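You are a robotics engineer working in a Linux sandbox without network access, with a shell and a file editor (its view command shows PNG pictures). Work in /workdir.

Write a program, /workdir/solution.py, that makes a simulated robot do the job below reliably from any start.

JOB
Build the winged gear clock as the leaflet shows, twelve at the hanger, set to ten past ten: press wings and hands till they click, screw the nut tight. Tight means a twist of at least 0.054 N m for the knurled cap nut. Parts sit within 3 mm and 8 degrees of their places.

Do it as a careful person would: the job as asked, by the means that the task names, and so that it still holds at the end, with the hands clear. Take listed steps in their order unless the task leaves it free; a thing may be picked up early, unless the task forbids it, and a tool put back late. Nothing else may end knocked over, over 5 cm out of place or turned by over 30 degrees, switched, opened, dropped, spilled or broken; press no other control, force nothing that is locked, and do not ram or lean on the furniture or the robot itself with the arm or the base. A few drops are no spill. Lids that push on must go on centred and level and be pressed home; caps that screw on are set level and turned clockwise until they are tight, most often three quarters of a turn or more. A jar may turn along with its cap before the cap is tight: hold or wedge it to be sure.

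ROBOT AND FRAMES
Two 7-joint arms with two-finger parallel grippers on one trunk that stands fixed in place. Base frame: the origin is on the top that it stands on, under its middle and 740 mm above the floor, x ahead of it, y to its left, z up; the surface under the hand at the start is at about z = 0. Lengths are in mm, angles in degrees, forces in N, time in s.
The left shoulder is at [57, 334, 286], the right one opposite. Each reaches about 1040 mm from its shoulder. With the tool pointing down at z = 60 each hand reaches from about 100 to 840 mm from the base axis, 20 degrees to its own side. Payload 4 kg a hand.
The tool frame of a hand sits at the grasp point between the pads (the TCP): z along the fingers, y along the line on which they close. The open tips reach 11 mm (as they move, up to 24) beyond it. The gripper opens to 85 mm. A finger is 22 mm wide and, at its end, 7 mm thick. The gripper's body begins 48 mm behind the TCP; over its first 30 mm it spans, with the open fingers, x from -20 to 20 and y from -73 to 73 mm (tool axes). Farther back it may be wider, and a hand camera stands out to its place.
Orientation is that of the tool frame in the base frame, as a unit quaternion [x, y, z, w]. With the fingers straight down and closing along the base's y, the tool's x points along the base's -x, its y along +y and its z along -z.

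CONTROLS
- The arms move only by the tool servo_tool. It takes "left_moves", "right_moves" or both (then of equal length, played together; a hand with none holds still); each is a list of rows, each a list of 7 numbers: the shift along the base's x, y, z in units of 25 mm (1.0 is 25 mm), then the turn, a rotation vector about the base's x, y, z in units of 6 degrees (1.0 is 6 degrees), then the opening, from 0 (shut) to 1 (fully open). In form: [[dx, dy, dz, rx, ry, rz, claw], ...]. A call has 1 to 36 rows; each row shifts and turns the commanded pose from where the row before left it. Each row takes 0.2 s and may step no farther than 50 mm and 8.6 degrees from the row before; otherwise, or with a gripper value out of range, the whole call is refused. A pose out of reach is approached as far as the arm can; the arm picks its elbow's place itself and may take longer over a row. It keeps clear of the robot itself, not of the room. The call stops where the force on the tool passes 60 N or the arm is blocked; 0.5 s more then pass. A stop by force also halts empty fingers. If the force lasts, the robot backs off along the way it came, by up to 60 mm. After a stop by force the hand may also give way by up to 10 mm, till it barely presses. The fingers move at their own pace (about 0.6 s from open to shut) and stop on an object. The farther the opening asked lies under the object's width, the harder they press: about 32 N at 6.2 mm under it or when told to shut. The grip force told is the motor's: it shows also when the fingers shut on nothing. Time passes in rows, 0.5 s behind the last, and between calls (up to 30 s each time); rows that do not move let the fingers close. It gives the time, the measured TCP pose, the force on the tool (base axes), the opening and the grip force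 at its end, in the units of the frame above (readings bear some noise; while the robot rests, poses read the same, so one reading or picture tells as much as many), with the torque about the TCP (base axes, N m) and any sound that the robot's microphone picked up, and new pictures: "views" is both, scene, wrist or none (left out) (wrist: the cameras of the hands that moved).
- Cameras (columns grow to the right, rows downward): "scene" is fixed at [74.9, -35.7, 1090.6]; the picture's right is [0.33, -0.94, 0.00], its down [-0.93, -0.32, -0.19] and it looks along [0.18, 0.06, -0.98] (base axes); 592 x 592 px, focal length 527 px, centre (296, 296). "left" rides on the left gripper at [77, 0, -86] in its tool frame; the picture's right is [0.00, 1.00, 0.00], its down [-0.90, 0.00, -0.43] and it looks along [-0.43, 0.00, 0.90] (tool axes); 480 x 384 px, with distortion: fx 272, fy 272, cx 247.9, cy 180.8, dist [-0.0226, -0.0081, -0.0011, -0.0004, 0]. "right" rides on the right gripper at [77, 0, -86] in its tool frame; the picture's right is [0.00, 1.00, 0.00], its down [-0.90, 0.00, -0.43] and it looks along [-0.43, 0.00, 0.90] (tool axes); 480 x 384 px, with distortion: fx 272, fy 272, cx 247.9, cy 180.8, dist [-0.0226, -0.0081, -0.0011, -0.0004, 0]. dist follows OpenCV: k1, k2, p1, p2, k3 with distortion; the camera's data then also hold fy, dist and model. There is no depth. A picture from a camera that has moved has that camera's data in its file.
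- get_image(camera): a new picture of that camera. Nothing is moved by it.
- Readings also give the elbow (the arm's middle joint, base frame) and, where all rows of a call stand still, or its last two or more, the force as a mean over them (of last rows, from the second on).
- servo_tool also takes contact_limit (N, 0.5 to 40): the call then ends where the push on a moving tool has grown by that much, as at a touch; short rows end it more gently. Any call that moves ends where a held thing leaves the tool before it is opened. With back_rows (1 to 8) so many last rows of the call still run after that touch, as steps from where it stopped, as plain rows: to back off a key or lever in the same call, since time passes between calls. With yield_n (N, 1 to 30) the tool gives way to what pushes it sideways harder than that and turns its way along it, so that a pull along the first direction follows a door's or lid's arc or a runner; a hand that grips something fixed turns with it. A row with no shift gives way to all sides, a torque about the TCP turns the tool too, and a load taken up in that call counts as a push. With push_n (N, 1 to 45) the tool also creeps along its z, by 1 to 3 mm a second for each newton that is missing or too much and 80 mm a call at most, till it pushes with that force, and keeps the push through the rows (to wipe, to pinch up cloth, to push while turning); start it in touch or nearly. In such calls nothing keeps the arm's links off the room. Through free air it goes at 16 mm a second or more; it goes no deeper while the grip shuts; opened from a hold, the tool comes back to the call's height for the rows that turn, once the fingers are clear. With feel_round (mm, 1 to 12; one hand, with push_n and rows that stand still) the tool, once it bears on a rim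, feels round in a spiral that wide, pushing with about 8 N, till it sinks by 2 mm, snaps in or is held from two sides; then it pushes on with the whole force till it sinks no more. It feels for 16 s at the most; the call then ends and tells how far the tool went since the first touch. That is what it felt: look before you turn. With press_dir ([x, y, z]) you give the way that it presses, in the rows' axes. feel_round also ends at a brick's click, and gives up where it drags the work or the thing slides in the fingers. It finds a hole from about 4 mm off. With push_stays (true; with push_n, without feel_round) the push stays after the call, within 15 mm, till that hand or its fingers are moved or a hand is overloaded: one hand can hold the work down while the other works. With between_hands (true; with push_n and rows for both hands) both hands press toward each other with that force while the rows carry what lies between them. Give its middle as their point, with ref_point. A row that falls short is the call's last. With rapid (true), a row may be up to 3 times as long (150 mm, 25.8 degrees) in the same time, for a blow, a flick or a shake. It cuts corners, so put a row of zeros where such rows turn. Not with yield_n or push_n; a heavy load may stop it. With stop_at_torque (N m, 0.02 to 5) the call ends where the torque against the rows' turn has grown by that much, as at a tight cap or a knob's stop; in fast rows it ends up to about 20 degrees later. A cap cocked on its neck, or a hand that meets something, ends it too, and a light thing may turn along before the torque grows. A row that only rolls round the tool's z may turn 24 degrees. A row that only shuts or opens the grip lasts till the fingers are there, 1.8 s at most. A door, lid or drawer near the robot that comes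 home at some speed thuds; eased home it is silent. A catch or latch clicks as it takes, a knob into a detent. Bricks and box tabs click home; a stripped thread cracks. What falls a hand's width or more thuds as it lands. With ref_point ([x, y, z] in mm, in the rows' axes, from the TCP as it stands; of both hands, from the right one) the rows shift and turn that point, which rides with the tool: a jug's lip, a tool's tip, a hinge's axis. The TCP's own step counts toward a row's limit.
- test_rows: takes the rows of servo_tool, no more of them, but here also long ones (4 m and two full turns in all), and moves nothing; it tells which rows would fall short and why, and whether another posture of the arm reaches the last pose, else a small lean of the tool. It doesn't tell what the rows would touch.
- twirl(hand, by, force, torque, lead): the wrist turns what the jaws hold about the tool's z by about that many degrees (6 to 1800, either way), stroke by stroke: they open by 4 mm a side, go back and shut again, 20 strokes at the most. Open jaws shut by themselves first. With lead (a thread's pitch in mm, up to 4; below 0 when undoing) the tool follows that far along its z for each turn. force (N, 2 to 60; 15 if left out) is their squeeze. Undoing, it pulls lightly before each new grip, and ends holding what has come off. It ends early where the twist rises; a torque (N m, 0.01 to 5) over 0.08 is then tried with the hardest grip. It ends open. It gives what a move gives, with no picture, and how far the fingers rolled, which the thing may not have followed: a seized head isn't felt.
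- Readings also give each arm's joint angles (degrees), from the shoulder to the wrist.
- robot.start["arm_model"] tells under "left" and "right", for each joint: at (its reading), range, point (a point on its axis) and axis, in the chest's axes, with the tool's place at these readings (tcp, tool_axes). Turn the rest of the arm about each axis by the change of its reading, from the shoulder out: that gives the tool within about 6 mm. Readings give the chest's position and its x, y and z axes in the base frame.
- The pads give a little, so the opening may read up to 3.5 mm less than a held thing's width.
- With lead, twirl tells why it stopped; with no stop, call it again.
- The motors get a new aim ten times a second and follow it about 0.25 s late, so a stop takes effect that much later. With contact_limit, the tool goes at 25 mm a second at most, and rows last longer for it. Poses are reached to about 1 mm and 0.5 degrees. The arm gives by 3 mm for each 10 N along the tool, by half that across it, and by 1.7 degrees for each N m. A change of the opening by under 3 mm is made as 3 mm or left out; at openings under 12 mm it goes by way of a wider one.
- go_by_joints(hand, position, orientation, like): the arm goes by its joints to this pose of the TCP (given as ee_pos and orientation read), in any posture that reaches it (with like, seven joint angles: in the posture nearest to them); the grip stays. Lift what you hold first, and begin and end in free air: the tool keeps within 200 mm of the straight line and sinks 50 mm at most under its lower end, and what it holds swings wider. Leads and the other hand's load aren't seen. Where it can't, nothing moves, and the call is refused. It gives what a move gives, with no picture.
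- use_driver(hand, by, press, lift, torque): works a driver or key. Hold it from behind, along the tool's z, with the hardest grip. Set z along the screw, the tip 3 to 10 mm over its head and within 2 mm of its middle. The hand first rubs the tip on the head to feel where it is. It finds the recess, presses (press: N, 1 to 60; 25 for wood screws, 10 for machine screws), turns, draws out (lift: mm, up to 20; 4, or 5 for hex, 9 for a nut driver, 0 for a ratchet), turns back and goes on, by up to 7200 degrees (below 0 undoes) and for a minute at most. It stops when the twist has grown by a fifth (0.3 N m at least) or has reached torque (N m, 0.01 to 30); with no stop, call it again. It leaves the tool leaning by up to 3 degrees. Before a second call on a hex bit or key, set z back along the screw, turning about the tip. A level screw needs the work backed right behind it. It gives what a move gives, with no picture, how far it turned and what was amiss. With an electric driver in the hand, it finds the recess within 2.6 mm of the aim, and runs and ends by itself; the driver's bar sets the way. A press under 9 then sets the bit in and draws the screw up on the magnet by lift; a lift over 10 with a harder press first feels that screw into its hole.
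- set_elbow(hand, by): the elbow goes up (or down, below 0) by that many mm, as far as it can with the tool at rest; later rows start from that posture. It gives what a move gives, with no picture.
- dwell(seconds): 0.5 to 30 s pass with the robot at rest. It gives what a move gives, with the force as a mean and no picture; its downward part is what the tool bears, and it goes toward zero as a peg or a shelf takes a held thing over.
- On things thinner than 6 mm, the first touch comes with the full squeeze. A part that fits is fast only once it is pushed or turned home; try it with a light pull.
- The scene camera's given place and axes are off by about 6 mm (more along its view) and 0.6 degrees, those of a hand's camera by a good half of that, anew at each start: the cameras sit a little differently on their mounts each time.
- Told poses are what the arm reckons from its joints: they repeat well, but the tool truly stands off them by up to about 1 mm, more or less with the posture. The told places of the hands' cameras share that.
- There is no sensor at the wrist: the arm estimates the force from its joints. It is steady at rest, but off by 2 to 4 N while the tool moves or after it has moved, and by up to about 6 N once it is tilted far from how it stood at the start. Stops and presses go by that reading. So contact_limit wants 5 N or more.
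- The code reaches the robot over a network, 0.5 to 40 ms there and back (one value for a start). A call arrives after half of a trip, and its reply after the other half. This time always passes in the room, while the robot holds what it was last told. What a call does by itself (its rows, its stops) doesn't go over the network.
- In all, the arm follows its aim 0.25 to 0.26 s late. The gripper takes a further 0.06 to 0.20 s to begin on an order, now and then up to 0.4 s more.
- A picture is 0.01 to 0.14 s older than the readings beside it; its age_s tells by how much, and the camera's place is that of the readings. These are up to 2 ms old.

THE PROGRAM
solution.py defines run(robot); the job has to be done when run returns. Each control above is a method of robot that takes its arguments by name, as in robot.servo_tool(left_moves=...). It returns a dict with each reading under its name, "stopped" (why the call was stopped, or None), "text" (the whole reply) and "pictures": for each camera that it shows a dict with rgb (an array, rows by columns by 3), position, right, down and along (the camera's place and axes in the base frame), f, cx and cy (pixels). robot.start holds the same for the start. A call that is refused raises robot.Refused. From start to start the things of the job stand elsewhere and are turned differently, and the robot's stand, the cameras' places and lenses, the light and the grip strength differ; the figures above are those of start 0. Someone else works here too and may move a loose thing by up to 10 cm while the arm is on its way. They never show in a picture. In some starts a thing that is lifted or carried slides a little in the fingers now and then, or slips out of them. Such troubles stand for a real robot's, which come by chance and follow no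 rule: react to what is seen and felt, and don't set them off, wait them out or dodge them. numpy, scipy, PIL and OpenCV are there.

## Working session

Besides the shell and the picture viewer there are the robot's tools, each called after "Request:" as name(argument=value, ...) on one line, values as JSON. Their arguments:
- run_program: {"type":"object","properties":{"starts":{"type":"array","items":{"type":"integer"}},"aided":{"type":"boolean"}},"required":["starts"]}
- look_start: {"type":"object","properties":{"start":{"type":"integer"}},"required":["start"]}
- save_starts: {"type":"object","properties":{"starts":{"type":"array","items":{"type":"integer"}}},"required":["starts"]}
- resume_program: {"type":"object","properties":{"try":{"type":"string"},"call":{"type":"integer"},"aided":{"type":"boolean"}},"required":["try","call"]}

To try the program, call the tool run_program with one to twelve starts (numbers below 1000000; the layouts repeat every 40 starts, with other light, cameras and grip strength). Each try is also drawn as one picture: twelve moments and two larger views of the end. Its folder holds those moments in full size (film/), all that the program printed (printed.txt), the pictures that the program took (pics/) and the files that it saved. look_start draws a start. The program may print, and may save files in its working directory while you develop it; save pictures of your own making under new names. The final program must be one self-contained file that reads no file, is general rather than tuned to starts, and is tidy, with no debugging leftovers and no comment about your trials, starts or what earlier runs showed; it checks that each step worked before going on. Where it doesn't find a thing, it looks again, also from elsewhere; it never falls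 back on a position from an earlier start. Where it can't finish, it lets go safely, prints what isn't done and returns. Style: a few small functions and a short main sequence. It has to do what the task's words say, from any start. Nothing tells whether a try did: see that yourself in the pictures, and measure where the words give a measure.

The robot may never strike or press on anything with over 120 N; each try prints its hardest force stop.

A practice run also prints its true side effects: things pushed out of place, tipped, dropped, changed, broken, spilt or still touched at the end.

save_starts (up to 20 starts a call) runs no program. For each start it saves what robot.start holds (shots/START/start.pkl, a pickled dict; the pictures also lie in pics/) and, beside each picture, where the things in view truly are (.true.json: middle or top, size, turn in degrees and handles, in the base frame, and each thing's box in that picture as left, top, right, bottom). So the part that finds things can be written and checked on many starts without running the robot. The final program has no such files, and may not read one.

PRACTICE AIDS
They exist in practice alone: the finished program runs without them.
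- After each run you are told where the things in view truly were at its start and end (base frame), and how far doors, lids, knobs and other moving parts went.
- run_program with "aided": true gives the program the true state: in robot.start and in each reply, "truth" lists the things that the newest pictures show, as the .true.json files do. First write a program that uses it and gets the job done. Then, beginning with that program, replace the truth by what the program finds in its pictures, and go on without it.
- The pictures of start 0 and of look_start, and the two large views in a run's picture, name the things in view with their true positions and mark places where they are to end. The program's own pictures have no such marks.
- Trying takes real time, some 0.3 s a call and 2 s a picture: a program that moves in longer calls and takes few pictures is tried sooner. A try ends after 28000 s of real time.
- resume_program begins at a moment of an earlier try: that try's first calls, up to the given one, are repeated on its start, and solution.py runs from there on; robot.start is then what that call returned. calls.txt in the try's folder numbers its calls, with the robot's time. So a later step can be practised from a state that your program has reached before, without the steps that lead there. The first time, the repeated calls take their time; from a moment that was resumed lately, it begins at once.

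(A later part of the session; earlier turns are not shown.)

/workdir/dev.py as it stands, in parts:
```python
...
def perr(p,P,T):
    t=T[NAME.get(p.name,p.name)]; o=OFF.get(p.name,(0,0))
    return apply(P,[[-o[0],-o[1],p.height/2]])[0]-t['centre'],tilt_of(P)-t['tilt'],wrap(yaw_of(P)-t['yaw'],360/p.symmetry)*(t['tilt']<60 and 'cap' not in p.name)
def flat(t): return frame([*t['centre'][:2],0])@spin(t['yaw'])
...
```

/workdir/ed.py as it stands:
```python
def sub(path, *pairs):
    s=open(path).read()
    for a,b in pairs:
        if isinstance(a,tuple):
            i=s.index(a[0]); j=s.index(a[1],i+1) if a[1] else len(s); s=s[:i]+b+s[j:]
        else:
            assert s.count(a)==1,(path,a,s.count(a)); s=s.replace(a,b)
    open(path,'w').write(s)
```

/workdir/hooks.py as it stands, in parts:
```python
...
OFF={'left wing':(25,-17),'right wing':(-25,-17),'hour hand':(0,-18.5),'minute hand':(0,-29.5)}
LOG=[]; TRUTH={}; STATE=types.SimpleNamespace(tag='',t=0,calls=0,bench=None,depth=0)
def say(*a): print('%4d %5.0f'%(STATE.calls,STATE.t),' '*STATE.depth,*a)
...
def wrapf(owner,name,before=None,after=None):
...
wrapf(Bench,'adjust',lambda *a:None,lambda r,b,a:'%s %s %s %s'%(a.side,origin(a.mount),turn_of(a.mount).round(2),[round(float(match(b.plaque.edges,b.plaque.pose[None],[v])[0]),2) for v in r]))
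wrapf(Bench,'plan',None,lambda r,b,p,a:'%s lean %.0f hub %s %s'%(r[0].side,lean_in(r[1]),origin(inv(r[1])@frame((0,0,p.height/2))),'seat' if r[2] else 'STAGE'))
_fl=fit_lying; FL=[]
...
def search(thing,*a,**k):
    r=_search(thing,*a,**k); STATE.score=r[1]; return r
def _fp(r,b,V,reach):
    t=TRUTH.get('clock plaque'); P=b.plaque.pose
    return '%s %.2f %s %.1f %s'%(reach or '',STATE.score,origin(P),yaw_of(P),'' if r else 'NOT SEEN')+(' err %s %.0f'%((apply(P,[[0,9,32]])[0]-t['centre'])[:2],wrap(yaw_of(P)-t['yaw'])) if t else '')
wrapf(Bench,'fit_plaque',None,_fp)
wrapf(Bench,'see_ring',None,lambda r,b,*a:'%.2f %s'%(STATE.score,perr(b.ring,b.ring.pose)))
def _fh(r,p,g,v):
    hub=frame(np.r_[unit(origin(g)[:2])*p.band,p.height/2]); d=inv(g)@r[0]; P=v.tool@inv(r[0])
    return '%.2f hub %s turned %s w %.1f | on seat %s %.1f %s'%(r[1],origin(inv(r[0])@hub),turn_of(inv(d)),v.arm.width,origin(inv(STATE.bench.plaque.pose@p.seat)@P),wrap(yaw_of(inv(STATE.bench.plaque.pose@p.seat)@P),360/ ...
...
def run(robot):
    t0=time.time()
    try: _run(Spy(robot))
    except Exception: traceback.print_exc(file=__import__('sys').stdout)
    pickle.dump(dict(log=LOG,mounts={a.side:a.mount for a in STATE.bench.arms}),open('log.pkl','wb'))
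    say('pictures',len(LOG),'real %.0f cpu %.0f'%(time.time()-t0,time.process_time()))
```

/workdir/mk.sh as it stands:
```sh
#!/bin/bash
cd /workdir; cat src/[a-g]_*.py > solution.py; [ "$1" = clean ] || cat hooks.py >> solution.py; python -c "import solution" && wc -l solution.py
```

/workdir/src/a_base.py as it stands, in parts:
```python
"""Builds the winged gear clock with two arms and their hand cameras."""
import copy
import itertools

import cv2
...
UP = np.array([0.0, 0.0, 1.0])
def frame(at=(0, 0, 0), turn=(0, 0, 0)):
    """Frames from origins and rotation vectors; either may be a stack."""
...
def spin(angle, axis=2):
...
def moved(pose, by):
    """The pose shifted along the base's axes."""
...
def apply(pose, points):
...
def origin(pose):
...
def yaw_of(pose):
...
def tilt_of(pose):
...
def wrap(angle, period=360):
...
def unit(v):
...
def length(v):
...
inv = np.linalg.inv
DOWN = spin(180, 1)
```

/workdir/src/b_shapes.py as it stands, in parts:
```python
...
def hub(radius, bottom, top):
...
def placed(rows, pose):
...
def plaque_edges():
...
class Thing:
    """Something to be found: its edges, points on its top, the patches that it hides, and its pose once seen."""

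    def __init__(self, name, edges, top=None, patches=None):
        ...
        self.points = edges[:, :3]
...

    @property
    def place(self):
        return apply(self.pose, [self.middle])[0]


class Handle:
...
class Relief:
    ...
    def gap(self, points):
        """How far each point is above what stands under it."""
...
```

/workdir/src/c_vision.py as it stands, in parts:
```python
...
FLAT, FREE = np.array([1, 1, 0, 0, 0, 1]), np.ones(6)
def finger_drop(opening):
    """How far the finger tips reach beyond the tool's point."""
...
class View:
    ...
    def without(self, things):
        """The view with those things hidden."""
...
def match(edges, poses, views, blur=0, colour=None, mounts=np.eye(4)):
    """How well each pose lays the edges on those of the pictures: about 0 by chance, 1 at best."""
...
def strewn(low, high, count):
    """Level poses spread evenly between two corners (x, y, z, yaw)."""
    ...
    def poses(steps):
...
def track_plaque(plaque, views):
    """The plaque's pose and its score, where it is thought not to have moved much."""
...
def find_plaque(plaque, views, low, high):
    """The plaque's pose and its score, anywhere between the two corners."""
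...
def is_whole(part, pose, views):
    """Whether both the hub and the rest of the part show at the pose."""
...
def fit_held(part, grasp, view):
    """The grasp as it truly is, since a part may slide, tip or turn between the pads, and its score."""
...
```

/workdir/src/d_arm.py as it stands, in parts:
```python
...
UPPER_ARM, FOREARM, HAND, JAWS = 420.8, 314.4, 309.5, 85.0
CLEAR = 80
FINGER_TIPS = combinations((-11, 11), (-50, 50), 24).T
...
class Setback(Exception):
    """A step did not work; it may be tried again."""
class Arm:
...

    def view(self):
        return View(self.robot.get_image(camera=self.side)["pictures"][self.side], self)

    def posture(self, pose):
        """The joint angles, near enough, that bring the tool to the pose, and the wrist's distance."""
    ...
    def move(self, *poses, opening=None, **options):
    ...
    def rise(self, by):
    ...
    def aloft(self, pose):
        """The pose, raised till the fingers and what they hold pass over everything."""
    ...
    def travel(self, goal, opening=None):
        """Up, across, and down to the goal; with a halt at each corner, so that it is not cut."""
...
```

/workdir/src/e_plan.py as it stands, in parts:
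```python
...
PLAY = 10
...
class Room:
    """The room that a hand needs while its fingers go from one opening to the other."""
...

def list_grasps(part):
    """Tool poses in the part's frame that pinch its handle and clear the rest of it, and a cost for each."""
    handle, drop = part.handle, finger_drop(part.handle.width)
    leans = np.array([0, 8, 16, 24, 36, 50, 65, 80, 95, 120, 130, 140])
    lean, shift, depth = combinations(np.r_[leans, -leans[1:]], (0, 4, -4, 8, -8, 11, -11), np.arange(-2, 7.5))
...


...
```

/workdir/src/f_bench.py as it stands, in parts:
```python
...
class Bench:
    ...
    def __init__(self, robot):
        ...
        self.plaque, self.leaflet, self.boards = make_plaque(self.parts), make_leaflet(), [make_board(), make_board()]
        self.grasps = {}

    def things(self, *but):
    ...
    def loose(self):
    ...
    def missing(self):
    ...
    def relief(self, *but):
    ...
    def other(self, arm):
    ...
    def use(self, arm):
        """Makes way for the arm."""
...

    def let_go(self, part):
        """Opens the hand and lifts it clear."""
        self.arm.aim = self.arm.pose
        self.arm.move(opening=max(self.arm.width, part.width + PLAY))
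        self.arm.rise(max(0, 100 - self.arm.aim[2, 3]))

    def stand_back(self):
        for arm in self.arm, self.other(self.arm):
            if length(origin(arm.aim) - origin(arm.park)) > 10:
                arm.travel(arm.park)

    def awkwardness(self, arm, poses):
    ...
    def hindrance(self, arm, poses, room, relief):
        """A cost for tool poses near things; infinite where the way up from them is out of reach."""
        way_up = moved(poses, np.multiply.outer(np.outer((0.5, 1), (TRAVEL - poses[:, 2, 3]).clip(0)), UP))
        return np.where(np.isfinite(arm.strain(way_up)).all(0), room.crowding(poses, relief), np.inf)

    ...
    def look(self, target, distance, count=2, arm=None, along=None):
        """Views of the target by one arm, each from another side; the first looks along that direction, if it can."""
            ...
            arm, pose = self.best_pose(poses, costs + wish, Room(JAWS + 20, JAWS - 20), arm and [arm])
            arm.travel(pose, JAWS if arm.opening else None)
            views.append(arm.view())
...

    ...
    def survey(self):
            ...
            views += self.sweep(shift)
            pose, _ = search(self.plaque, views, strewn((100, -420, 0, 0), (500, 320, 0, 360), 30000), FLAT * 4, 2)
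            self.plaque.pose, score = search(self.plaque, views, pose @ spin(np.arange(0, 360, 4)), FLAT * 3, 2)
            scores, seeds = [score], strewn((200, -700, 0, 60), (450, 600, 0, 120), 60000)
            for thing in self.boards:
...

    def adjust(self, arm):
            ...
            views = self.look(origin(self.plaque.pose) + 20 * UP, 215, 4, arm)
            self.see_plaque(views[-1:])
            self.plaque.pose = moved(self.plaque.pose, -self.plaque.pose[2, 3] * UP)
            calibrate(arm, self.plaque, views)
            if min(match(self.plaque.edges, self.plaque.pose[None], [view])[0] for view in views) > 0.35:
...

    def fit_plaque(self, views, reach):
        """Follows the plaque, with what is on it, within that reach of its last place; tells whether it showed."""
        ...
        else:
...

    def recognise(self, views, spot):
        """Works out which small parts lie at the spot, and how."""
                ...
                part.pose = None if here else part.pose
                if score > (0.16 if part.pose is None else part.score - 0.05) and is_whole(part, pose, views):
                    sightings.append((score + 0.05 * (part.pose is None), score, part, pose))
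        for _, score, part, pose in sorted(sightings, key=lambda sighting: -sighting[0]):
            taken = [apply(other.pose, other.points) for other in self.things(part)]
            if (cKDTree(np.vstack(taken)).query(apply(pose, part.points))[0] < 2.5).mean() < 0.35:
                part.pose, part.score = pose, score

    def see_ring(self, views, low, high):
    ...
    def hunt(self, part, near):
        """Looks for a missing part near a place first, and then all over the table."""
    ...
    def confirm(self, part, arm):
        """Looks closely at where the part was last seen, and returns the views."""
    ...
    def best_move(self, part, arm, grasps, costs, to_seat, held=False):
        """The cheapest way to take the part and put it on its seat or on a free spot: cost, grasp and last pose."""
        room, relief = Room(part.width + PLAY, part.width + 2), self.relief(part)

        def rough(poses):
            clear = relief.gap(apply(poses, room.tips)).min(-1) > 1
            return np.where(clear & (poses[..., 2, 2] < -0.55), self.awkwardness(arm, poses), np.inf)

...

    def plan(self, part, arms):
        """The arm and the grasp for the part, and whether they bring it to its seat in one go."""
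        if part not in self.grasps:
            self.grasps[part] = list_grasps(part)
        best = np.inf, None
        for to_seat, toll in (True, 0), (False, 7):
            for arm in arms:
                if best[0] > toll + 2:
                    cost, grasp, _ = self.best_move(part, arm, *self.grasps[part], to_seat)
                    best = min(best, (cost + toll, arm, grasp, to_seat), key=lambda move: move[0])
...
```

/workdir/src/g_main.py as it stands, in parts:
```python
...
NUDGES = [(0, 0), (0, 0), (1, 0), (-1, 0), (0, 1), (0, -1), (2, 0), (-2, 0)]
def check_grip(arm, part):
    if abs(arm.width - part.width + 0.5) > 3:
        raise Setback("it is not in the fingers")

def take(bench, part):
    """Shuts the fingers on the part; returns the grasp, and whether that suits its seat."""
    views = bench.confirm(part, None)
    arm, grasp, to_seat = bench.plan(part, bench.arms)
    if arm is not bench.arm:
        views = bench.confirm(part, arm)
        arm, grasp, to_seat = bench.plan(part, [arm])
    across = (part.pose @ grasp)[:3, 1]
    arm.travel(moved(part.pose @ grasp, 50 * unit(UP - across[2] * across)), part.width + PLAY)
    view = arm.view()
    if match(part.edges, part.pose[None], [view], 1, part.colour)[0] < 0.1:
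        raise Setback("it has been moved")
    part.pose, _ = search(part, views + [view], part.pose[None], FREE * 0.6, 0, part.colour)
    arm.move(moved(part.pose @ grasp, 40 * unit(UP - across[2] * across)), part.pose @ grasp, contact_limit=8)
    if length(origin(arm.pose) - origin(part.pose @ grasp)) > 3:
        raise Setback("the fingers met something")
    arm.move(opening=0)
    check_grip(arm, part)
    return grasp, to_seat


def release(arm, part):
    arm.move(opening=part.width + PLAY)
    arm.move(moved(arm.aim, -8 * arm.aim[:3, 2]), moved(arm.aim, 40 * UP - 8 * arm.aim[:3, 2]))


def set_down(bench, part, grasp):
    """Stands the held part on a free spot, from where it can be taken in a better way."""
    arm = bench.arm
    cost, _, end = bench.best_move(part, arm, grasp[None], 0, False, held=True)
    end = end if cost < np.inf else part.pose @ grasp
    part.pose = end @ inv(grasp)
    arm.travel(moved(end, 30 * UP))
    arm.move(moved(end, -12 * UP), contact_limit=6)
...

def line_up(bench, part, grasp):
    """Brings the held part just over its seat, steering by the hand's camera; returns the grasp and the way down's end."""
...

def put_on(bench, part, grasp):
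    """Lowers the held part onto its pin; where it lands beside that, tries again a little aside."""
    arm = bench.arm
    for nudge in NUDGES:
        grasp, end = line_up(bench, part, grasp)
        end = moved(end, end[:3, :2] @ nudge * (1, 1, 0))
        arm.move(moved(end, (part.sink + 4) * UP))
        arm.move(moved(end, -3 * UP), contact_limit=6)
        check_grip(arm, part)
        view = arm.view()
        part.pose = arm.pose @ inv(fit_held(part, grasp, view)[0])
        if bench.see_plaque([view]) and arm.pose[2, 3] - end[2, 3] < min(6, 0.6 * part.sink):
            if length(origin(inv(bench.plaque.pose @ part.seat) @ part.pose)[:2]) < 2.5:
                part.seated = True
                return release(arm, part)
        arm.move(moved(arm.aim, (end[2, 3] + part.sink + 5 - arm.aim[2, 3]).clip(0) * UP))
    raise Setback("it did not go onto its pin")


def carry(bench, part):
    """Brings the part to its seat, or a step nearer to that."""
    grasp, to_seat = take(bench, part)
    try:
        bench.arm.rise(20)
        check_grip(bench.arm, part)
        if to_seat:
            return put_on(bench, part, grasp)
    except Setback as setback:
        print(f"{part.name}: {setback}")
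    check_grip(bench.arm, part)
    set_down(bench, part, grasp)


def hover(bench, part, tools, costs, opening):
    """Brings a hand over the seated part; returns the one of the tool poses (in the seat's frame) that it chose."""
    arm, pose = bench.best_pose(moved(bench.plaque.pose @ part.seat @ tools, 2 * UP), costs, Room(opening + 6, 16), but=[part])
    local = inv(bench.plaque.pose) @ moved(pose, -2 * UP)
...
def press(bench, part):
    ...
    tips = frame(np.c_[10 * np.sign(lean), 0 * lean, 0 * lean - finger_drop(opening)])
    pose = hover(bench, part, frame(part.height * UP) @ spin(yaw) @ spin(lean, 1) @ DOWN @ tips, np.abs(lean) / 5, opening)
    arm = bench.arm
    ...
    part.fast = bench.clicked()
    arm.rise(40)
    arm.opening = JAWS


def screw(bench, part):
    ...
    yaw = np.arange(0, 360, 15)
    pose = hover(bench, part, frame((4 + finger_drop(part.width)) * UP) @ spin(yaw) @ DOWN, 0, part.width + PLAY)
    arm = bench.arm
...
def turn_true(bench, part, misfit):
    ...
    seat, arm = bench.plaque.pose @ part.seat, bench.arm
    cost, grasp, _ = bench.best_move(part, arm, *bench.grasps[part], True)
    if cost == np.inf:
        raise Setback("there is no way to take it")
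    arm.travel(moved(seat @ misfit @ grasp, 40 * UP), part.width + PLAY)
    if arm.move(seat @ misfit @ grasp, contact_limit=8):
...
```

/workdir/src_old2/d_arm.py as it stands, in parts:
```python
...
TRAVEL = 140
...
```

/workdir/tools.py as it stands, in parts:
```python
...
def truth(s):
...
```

```bash
cd /workdir; python - <<'E'
from ed import sub
sub('src/d_arm.py',
('''    def view(self):''','''    @property
    def holding(self):
        return self.load is not FINGER_TIPS

    def view(self):'''))
sub('src/f_bench.py',
(('    def let_go(','    def stand_back'),'''    def let_go(self, part):
        """Lowers what the hand still holds till it touches, opens the hand and lifts it clear."""
        arm = self.arm
        arm.aim = arm.pose
        if arm.holding and arm.width > 5:
            arm.move(moved(arm.aim, -apply(arm.aim, arm.load)[:, 2].min() * UP), contact_limit=6)
        arm.move(opening=max(arm.width, part.handle.width + PLAY))
        arm.load = FINGER_TIPS
        arm.move(arm.aloft(arm.aim))

'''),
('''        way_up = moved(poses, np.multiply.outer(np.outer((0.5, 1), (TRAVEL - poses[:, 2, 3]).clip(0)), UP))
''','''        way_up = moved(poses, np.multiply.outer(np.outer((0.5, 1), (CLEAR + 35 - poses[:, 2, 3]).clip(0)), UP))
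'''),
('JAWS if arm.opening else None','None if arm.holding else JAWS'),
('''            pose, _ = search(self.plaque, views, strewn((100, -420, 0, 0), (500, 320, 0, 360), 30000), FLAT * 4, 2)
            self.plaque.pose, score = search(self.plaque, views, pose @ spin(np.arange(0, 360, 4)), FLAT * 3, 2)
''','''            self.plaque.pose, score = find_plaque(self.plaque, views, (100, -420), (500, 320))
'''),
('''            self.see_plaque(views[-1:])
            self.plaque.pose = moved(self.plaque.pose, -self.plaque.pose[2, 3] * UP)
            calibrate''','''            self.plaque.pose, _ = find_plaque(self.plaque, views[-2:], *self.around_plaque())
            calibrate'''),
(('    def fit_plaque(','    def recognise'),'''    def around_plaque(self):
        return origin(self.plaque.pose)[:2] - 130, origin(self.plaque.pose)[:2] + 130

    def see_plaque(self, views):
        """Follows the plaque and what is on it in the views, or else from higher up; tells whether the views showed it."""
        plaque, last = self.plaque, self.plaque.pose
        plaque.edges = np.vstack([plaque_edges()] + [placed(part.edges[::3], inv(last) @ part.pose) if part.seated else part.socket
                                                     for part in self.parts])
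        pose, score = track_plaque(plaque, [view.without(set(self.loose()) - set(self.missing())) for view in views])
        stayed = found = score > 0.14 and length(origin(pose - last)) < 7 and abs(yaw_of(inv(last) @ pose)) < 5
        for distance in 260, 350:
            if not found:
                pose, score = find_plaque(plaque, self.look(origin(last), distance, 2, self.arm), *self.around_plaque())
                found = score > 0.22
        if not found:
            raise Setback("the plaque is not in sight")
        plaque.pose = pose
        for part in self.parts:
            if part.seated:
                part.pose = pose @ inv(last) @ part.pose
        return stayed

'''),
('''                if score > (0.16 if part.pose is None else part.score - 0.05) and is_whole(part, pose, views):
                    sightings.append((score + 0.05 * (part.pose is None), score, part, pose))
        for _, score, part, pose in sorted(sightings, key=lambda sighting: -sighting[0]):
            taken = [apply(other.pose, other.points) for other in self.things(part)]
            if (cKDTree(np.vstack(taken)).query(apply(pose, part.points))[0] < 2.5).mean() < 0.35:
                part.pose, part.score = pose, score
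''','''                if (part.pose is None or score > part.score - 0.05) and is_whole(part, pose, views):
                    sightings.append((score + 0.05 * (part.pose is None), score, part, pose))
        for _, score, part, pose in sorted(sightings, key=lambda sighting: -sighting[0]):
            taken = cKDTree(np.vstack([apply(other.pose, other.points) for other in self.things(part)]) * (1, 1, 0.5))
            shared = (taken.query(apply(pose, part.points) * (1, 1, 0.5))[0] < 4).mean()
            if score > 0.18 + 0.15 * shared:
                part.pose, part.score = pose, score
'''),
('Room(part.width + PLAY, part.width + 2), self.relief(part)','Room(part.handle.width + PLAY, part.handle.width + 2), self.relief(part)'),
('poses[..., 2, 2] < -0.55','poses[..., 2, 2] < -0.45'),
('''        if part not in self.grasps:
            self.grasps[part] = list_grasps(part)
        best = np.inf, None
''','''        part.handle, best = part.rim if tilt_of(part.pose) > 100 else part.hub, (np.inf, None)
'''),
('*self.grasps[part], to_seat)','*list_grasps(part, part.handle), to_seat)'),
('''        self.grasps = {}
''',''))
sub('src/e_plan.py',
('def list_grasps(part):','@functools.cache\ndef list_grasps(part, handle):'),
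('''    handle, drop = part.handle, finger_drop(part.handle.width)
''','''    drop = finger_drop(handle.width)
'''))
sub('src/a_base.py',('import copy\n','import copy\nimport functools\n'))
sub('src/g_main.py',
('abs(arm.width - part.width + 0.5) > 3','abs(arm.width - part.handle.width + 0.5) > 3'),
(('def take(','def release'),'''def take(bench, part):
    """Shuts the fingers on the part; returns the grasp, and whether that suits its seat."""
    arm = bench.plan(part, bench.arms)[0]
    views = bench.confirm(part, arm)
    arm, grasp, to_seat = bench.plan(part, [arm])
    across = (part.pose @ grasp)[:3, 1]
    back = unit(UP - across[2] * across)
    arm.travel(moved(part.pose @ grasp, 50 * back), part.handle.width + PLAY)
    view = arm.view()
    if match(part.edges, part.pose[None], [view], 1, part.colour)[0] < 0.1:
        raise Setback("it has been moved")
    part.pose, _ = search(part, views + [view], part.pose[None], FREE * 0.6, 0, part.colour)
    arm.move(moved(part.pose @ grasp, 40 * back), part.pose @ grasp, contact_limit=8)
    if length(origin(arm.pose) - origin(part.pose @ grasp)) > 3:
        raise Setback("the fingers met something")
    arm.move(opening=0)
    check_grip(arm, part)
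    arm.load = np.vstack([FINGER_TIPS, apply(inv(grasp), part.corners)])
    return grasp, to_seat


'''),
('''    arm.move(opening=part.width + PLAY)
    arm.move(moved(arm.aim, -8''','''    arm.move(opening=part.handle.width + PLAY)
    arm.load = FINGER_TIPS
    arm.move(moved(arm.aim, -8'''),
('''    cost, _, end = bench.best_move(part, arm, grasp[None], 0, False, held=True)
    end = end if cost < np.inf else part.pose @ grasp
    part.pose = end @ inv(grasp)
''','''    cost, _, end = bench.best_move(part, arm, grasp[None], 0, False, held=True)
    end = end if cost < np.inf else came_from
    part.pose = end @ inv(grasp)
'''),
('def set_down(bench, part, grasp):','def set_down(bench, part, grasp, came_from):'),
(('def line_up(','def put_on'),'''def line_up(bench, part, planned):
    """Brings the held part just over its seat, steering by the hand's camera; returns the tool's pose with the part seated."""
    arm, grasp, seen = bench.arm, planned, False
    for _ in range(6):
        cost, _, end = bench.best_move(part, arm, moved(grasp, 3 * UP)[None], 0, True, held=True)
        if cost == np.inf:
            raise Setback("its seat is out of reach with this grasp")
        end = moved(end, -3 * UP)
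        above = moved(end, (part.sink + 5) * UP)
        if seen and length(origin(above) - origin(arm.pose)) < 2.5:
            return end
        if seen and length((origin(above) - origin(arm.pose))[:2]) < 15:
            arm.move(moved(above, (arm.aim[2, 3] - above[2, 3]).clip(0) * UP), above, contact_limit=8)
        else:
            arm.travel(arm.aloft(end))
        grasp, seen = watch(bench, part, planned)
    raise Setback("it could not be lined up")


'''),
('def line_up(','''def watch(bench, part, planned):
    """Takes a picture with the part in the hand; returns the true grasp, and whether the plaque is where it was."""
    arm = bench.arm
    check_grip(arm, part)
    view = arm.view()
    grasp, _ = fit_held(part, planned, view)
    part.pose = arm.pose @ inv(grasp)
    return grasp, bench.see_plaque([view])


def line_up('''),
(('def put_on(','def hover'),'''def put_on(bench, part, grasp):
    """Lowers the held part onto its pin; where it lands beside that, tries again a little aside."""
    arm = bench.arm
    for nudge in NUDGES:
        end = line_up(bench, part, grasp)
        end = moved(end, end[:3, :2] @ nudge * (1, 1, 0))
        arm.move(moved(end, (part.sink + 4) * UP))
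        arm.move(moved(end, -3 * UP), contact_limit=6)
        _, seen = watch(bench, part, grasp)
        if seen and arm.pose[2, 3] - end[2, 3] < min(6, 0.6 * part.sink):
            if length(origin(inv(bench.plaque.pose @ part.seat) @ part.pose)[:2]) < 2.5:
                part.seated = True
                return release(arm, part)
        arm.move(moved(arm.aim, (end[2, 3] + part.sink + 5 - arm.aim[2, 3]).clip(0) * UP))
    raise Setback("it did not go onto its pin")


def carry(bench, part):
    """Brings the part to its seat, or a step nearer to that."""
    grasp, to_seat = take(bench, part)
    arm, came_from = bench.arm, bench.arm.pose
    try:
        arm.rise(20)
        check_grip(arm, part)
        if to_seat:
            return put_on(bench, part, grasp)
    except Setback as setback:
        print(f"{part.name}: {setback}")
    if arm.width > 5:
        return set_down(bench, part, grasp, came_from)
    place, part.pose = origin(arm.pose), None
    bench.let_go(part)
    bench.hunt(part, place)


'''),
('frame(part.height * UP)','frame(part.hub.height * UP)'),
('''    arm.rise(40)
    arm.opening = JAWS
''','''    arm.rise(40)
'''),
('finger_drop(part.width)) * UP) @ spin(yaw) @ DOWN, 0, part.width + PLAY)','finger_drop(part.hub.width)) * UP) @ spin(yaw) @ DOWN, 0, part.hub.width + PLAY)'),
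('*bench.grasps[part], True)','*list_grasps(part, part.hub), True)'),
('40 * UP), part.width + PLAY)','40 * UP), part.hub.width + PLAY)'))
sub('hooks.py',
(("def _fp(r,b,V,reach):","wrapf(Bench,'see_ring'"),'''def _fp(r,b,V):
    t=TRUTH.get('clock plaque'); P=b.plaque.pose
    return '%.2f %s %.1f %s'%(STATE.score,origin(P),yaw_of(P),'' if r else 'MOVED')+(' err %s %.0f'%((apply(P,[[0,9,32]])[0]-t['centre'])[:2],wrap(yaw_of(P)-t['yaw'])) if t else '')
wrapf(Bench,'see_plaque',None,_fp)
def _tr(r,A,goal,*a,**k):
    d=np.array(A.joints)-A.posture(A.pose)[0]; off=length(origin(A.pose)-origin(A.aim)); STATE.drift=max(STATE.drift,abs(A.joints[2]))
    if abs(A.joints[2])>25 or off>2.5: return '%s JOINTS %s off %.1f at %s elbow %s'%(A.side,np.array(A.joints),off,origin(A.pose),A.last[A.side+'_elbow'])
wrapf(Arm,'travel',None,_tr)
'''),
('depth=0)','depth=0,drift=0)'),
('p.height/2]])[0]-t','p.hub.height/2]])[0]-t'),
("frame((0,0,p.height/2))),'seat'","frame((0,0,p.hub.height/2))),'seat'"),
('p.band,p.height/2]','p.band,p.hub.height/2]'),
("say('pictures',len(LOG),","say('drift',STATE.drift,'pictures',len(LOG),"))
E
sed -i 's/p\.height/p.hub.height/g' dev.py; grep -n "\.width\b" src/[efg]*.py | grep -v "handle.width\|arm.width\|hub.width"; grep -n "TRAVEL" src/*.py; ./mk.sh; cat t13.py
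```

```text
src/g_main.py:6:NUT_TORQUE, NUT_TRAVEL = 0.09, 5
src/g_main.py:188:    elif not part.fast or misfit[2, 3] > 2.5 - NUT_TRAVEL * (part.kind == "nut"):
1405 solution.py
from dev import *
from tools import truth
fits=pickle.load(open('fits.pkl','rb')); G={}
for s in map(int,sys.argv[1:]):
    rob=types.SimpleNamespace(start=pickle.load(open(f'shots/{s}/start.pkl','rb'))); B=Bench(rob); B.grasps=G; T=truth(s)
    B.plaque.pose=tplaque(T); B.leaflet.pose=flat(T['clock leaflet'])
    for b,n in zip(B.boards,('gear board','ring board')): b.pose=flat(T[n])
    sup=B.relief(B.leaflet)
    for p in B.parts:
        f=[v for (r,n),v in fits.items() if r.endswith('start%d'%s) and n==p.name]
        if NAME.get(p.name,p.name) not in T: continue
        p.pose=tpose(p,T); t=T[NAME.get(p.name,p.name)]
        if t['tilt']>1 and f: p.pose=f[0]
        elif t['tilt']>1: p.pose=moved(p.pose,-sup.gap(apply(p.pose,p.corners)).min()*UP)
    o='%2d '%s; t0=time.time()
    for p in B.parts:
        if p.pose is None: continue
        try:
            arm,g,seat=B.plan(p,B.arms); c=B.best_move(p,arm,g[None],0,seat,True)[0]
            hub=origin(inv(g)@frame((0,0,p.height/2)))
            o+='%s%s%s%+d'%(p.name[:2],' ' if seat else '*',arm.side[0].upper(),lean_in(g))+('(%.0f)'%c if c>2.5 else '')+'|'
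        except Setback: o+=p.name[:2]+' NONE|'
        p.pose=B.plaque.pose@p.seat; p.seated=True
    print(o,'%.0fs'%(time.time()-t0),flush=True)
print({p.name:len(v[0]) for p,v in list(G.items())[:11]})
```

```bash
cd /workdir; python - <<'E'
from ed import sub
sub('src/f_bench.py',
(('    def plan(',None),'''    def plan(self, part):
        """The arm (None if neither can) and the grasp for the part, and whether they bring it to its seat in one go."""
        part.handle, best = part.rim if tilt_of(part.pose) > 100 else part.hub, (np.inf, None, None, False)
        for to_seat, toll in (True, 0), (False, 7):
            for arm in self.arm, self.other(self.arm):
                if best[0] > toll + 2:
                    cost, grasp, _ = self.best_move(part, arm, *list_grasps(part, part.handle), to_seat)
                    best = min(best, (cost + toll + 0.7 * (arm is not self.arm), arm, grasp, to_seat), key=lambda move: move[0])
        return best[1:]
'''))
sub('src/g_main.py',
('''    arm = bench.plan(part, bench.arms)[0]
    views = bench.confirm(part, arm)
    arm, grasp, to_seat = bench.plan(part, [arm])
''','''    views = bench.confirm(part, bench.plan(part)[0])
    arm, grasp, to_seat = bench.plan(part)
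    if arm is None:
        raise Setback("there is no way to take it")
'''),
('    arm.travel(moved(part.pose @ grasp, 50 * back)','    bench.use(arm).travel(moved(part.pose @ grasp, 50 * back)'))
sub('hooks.py',("lambda r,b,p,a:'%s lean %.0f hub","lambda r,b,p:'NONE' if r[0] is None else '%s lean %.0f hub"))
sub('t13.py',(' B.grasps=G;',''),('B.plan(p,B.arms); c=','B.plan(p); c='),('p.height','p.hub.height'),('except Setback','except (Setback,TypeError)'),(('print({p.name',None),''),
("    o='%2d '%s;","    flip=s>=100\n    o='%2d '%s;"),
("        if p.pose is None: continue\n","        if p.pose is None: continue\n        if flip and p.kind!='ring': p.pose=p.pose@frame(p.middle)@spin(180,0)@frame(-p.middle); p.pose=moved(p.pose,-sup.gap(apply(p.pose,p.corners)).min()*UP)\n"),
("shots/{s}/start","shots/{s%100}/start"),("truth(s)","truth(s%100)"))
E
./mk.sh; timeout 550 python t13.py 4 16 22 104 106
```

```text
1404 solution.py
 4 st L+0|co L+0|br L+0|nu L+0|le L+0|ri L+0|bl L+0|ve L+0|ho L+0|mi L+0|ca R+0| 6s
16 st L+0|co L+0|br R+0|nu L+0|le L+0|ri L+0|bl L+0|ve L+0|ho L+0|mi L+0|ca R+0| 6s
22 st R+0|co R-16|br R+0|nu L+0|le L+0|ri L+0|bl R+0|ve R+0|ho*R-80(5)|mi R+0|ca R+0| 6s
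104 st*L-119(15)|co*L-119(15)|br*L-119(13)|nu L+0|le NONE|ri*L+140(17)|bl*L-119(17)|ve*L-119(16)|ho*L-119(15)|mi*R-119(12)|ca*L-119(16)| 13s
106 st*L-119(14)|co*L-119(13)|br*R-119(13)|nu L+0|le NONE|ri*L-130(15)|bl*L-119(15)|ve*L-119(15)|ho*L-119(15)|mi*R-119(12)|ca*R-119(14)| 9s
```

```bash
cd /workdir; sed -i 's/95, 120, 130, 140\])/95, 120, 130, 140, 170])/' src/e_plan.py; ./mk.sh; timeout 300 python t13.py 104 106
```

```text
1404 solution.py
104 st*L-119(15)|co*L-119(16)|br*L-119(inf)|nu L+0|le NONE|ri*L+140(14)|bl*L-119(17)|ve*L-119(16)|ho*L-119(17)|mi*R-119(12)|ca*L-120(15)| 13s
106 st*L-119(14)|co*L-119(13)|br*R-119(13)|nu L+0|le NONE|ri*L-130(15)|bl*L-119(15)|ve*L-119(15)|ho*L-119(15)|mi*R-119(13)|ca*R-119(14)| 8s
```

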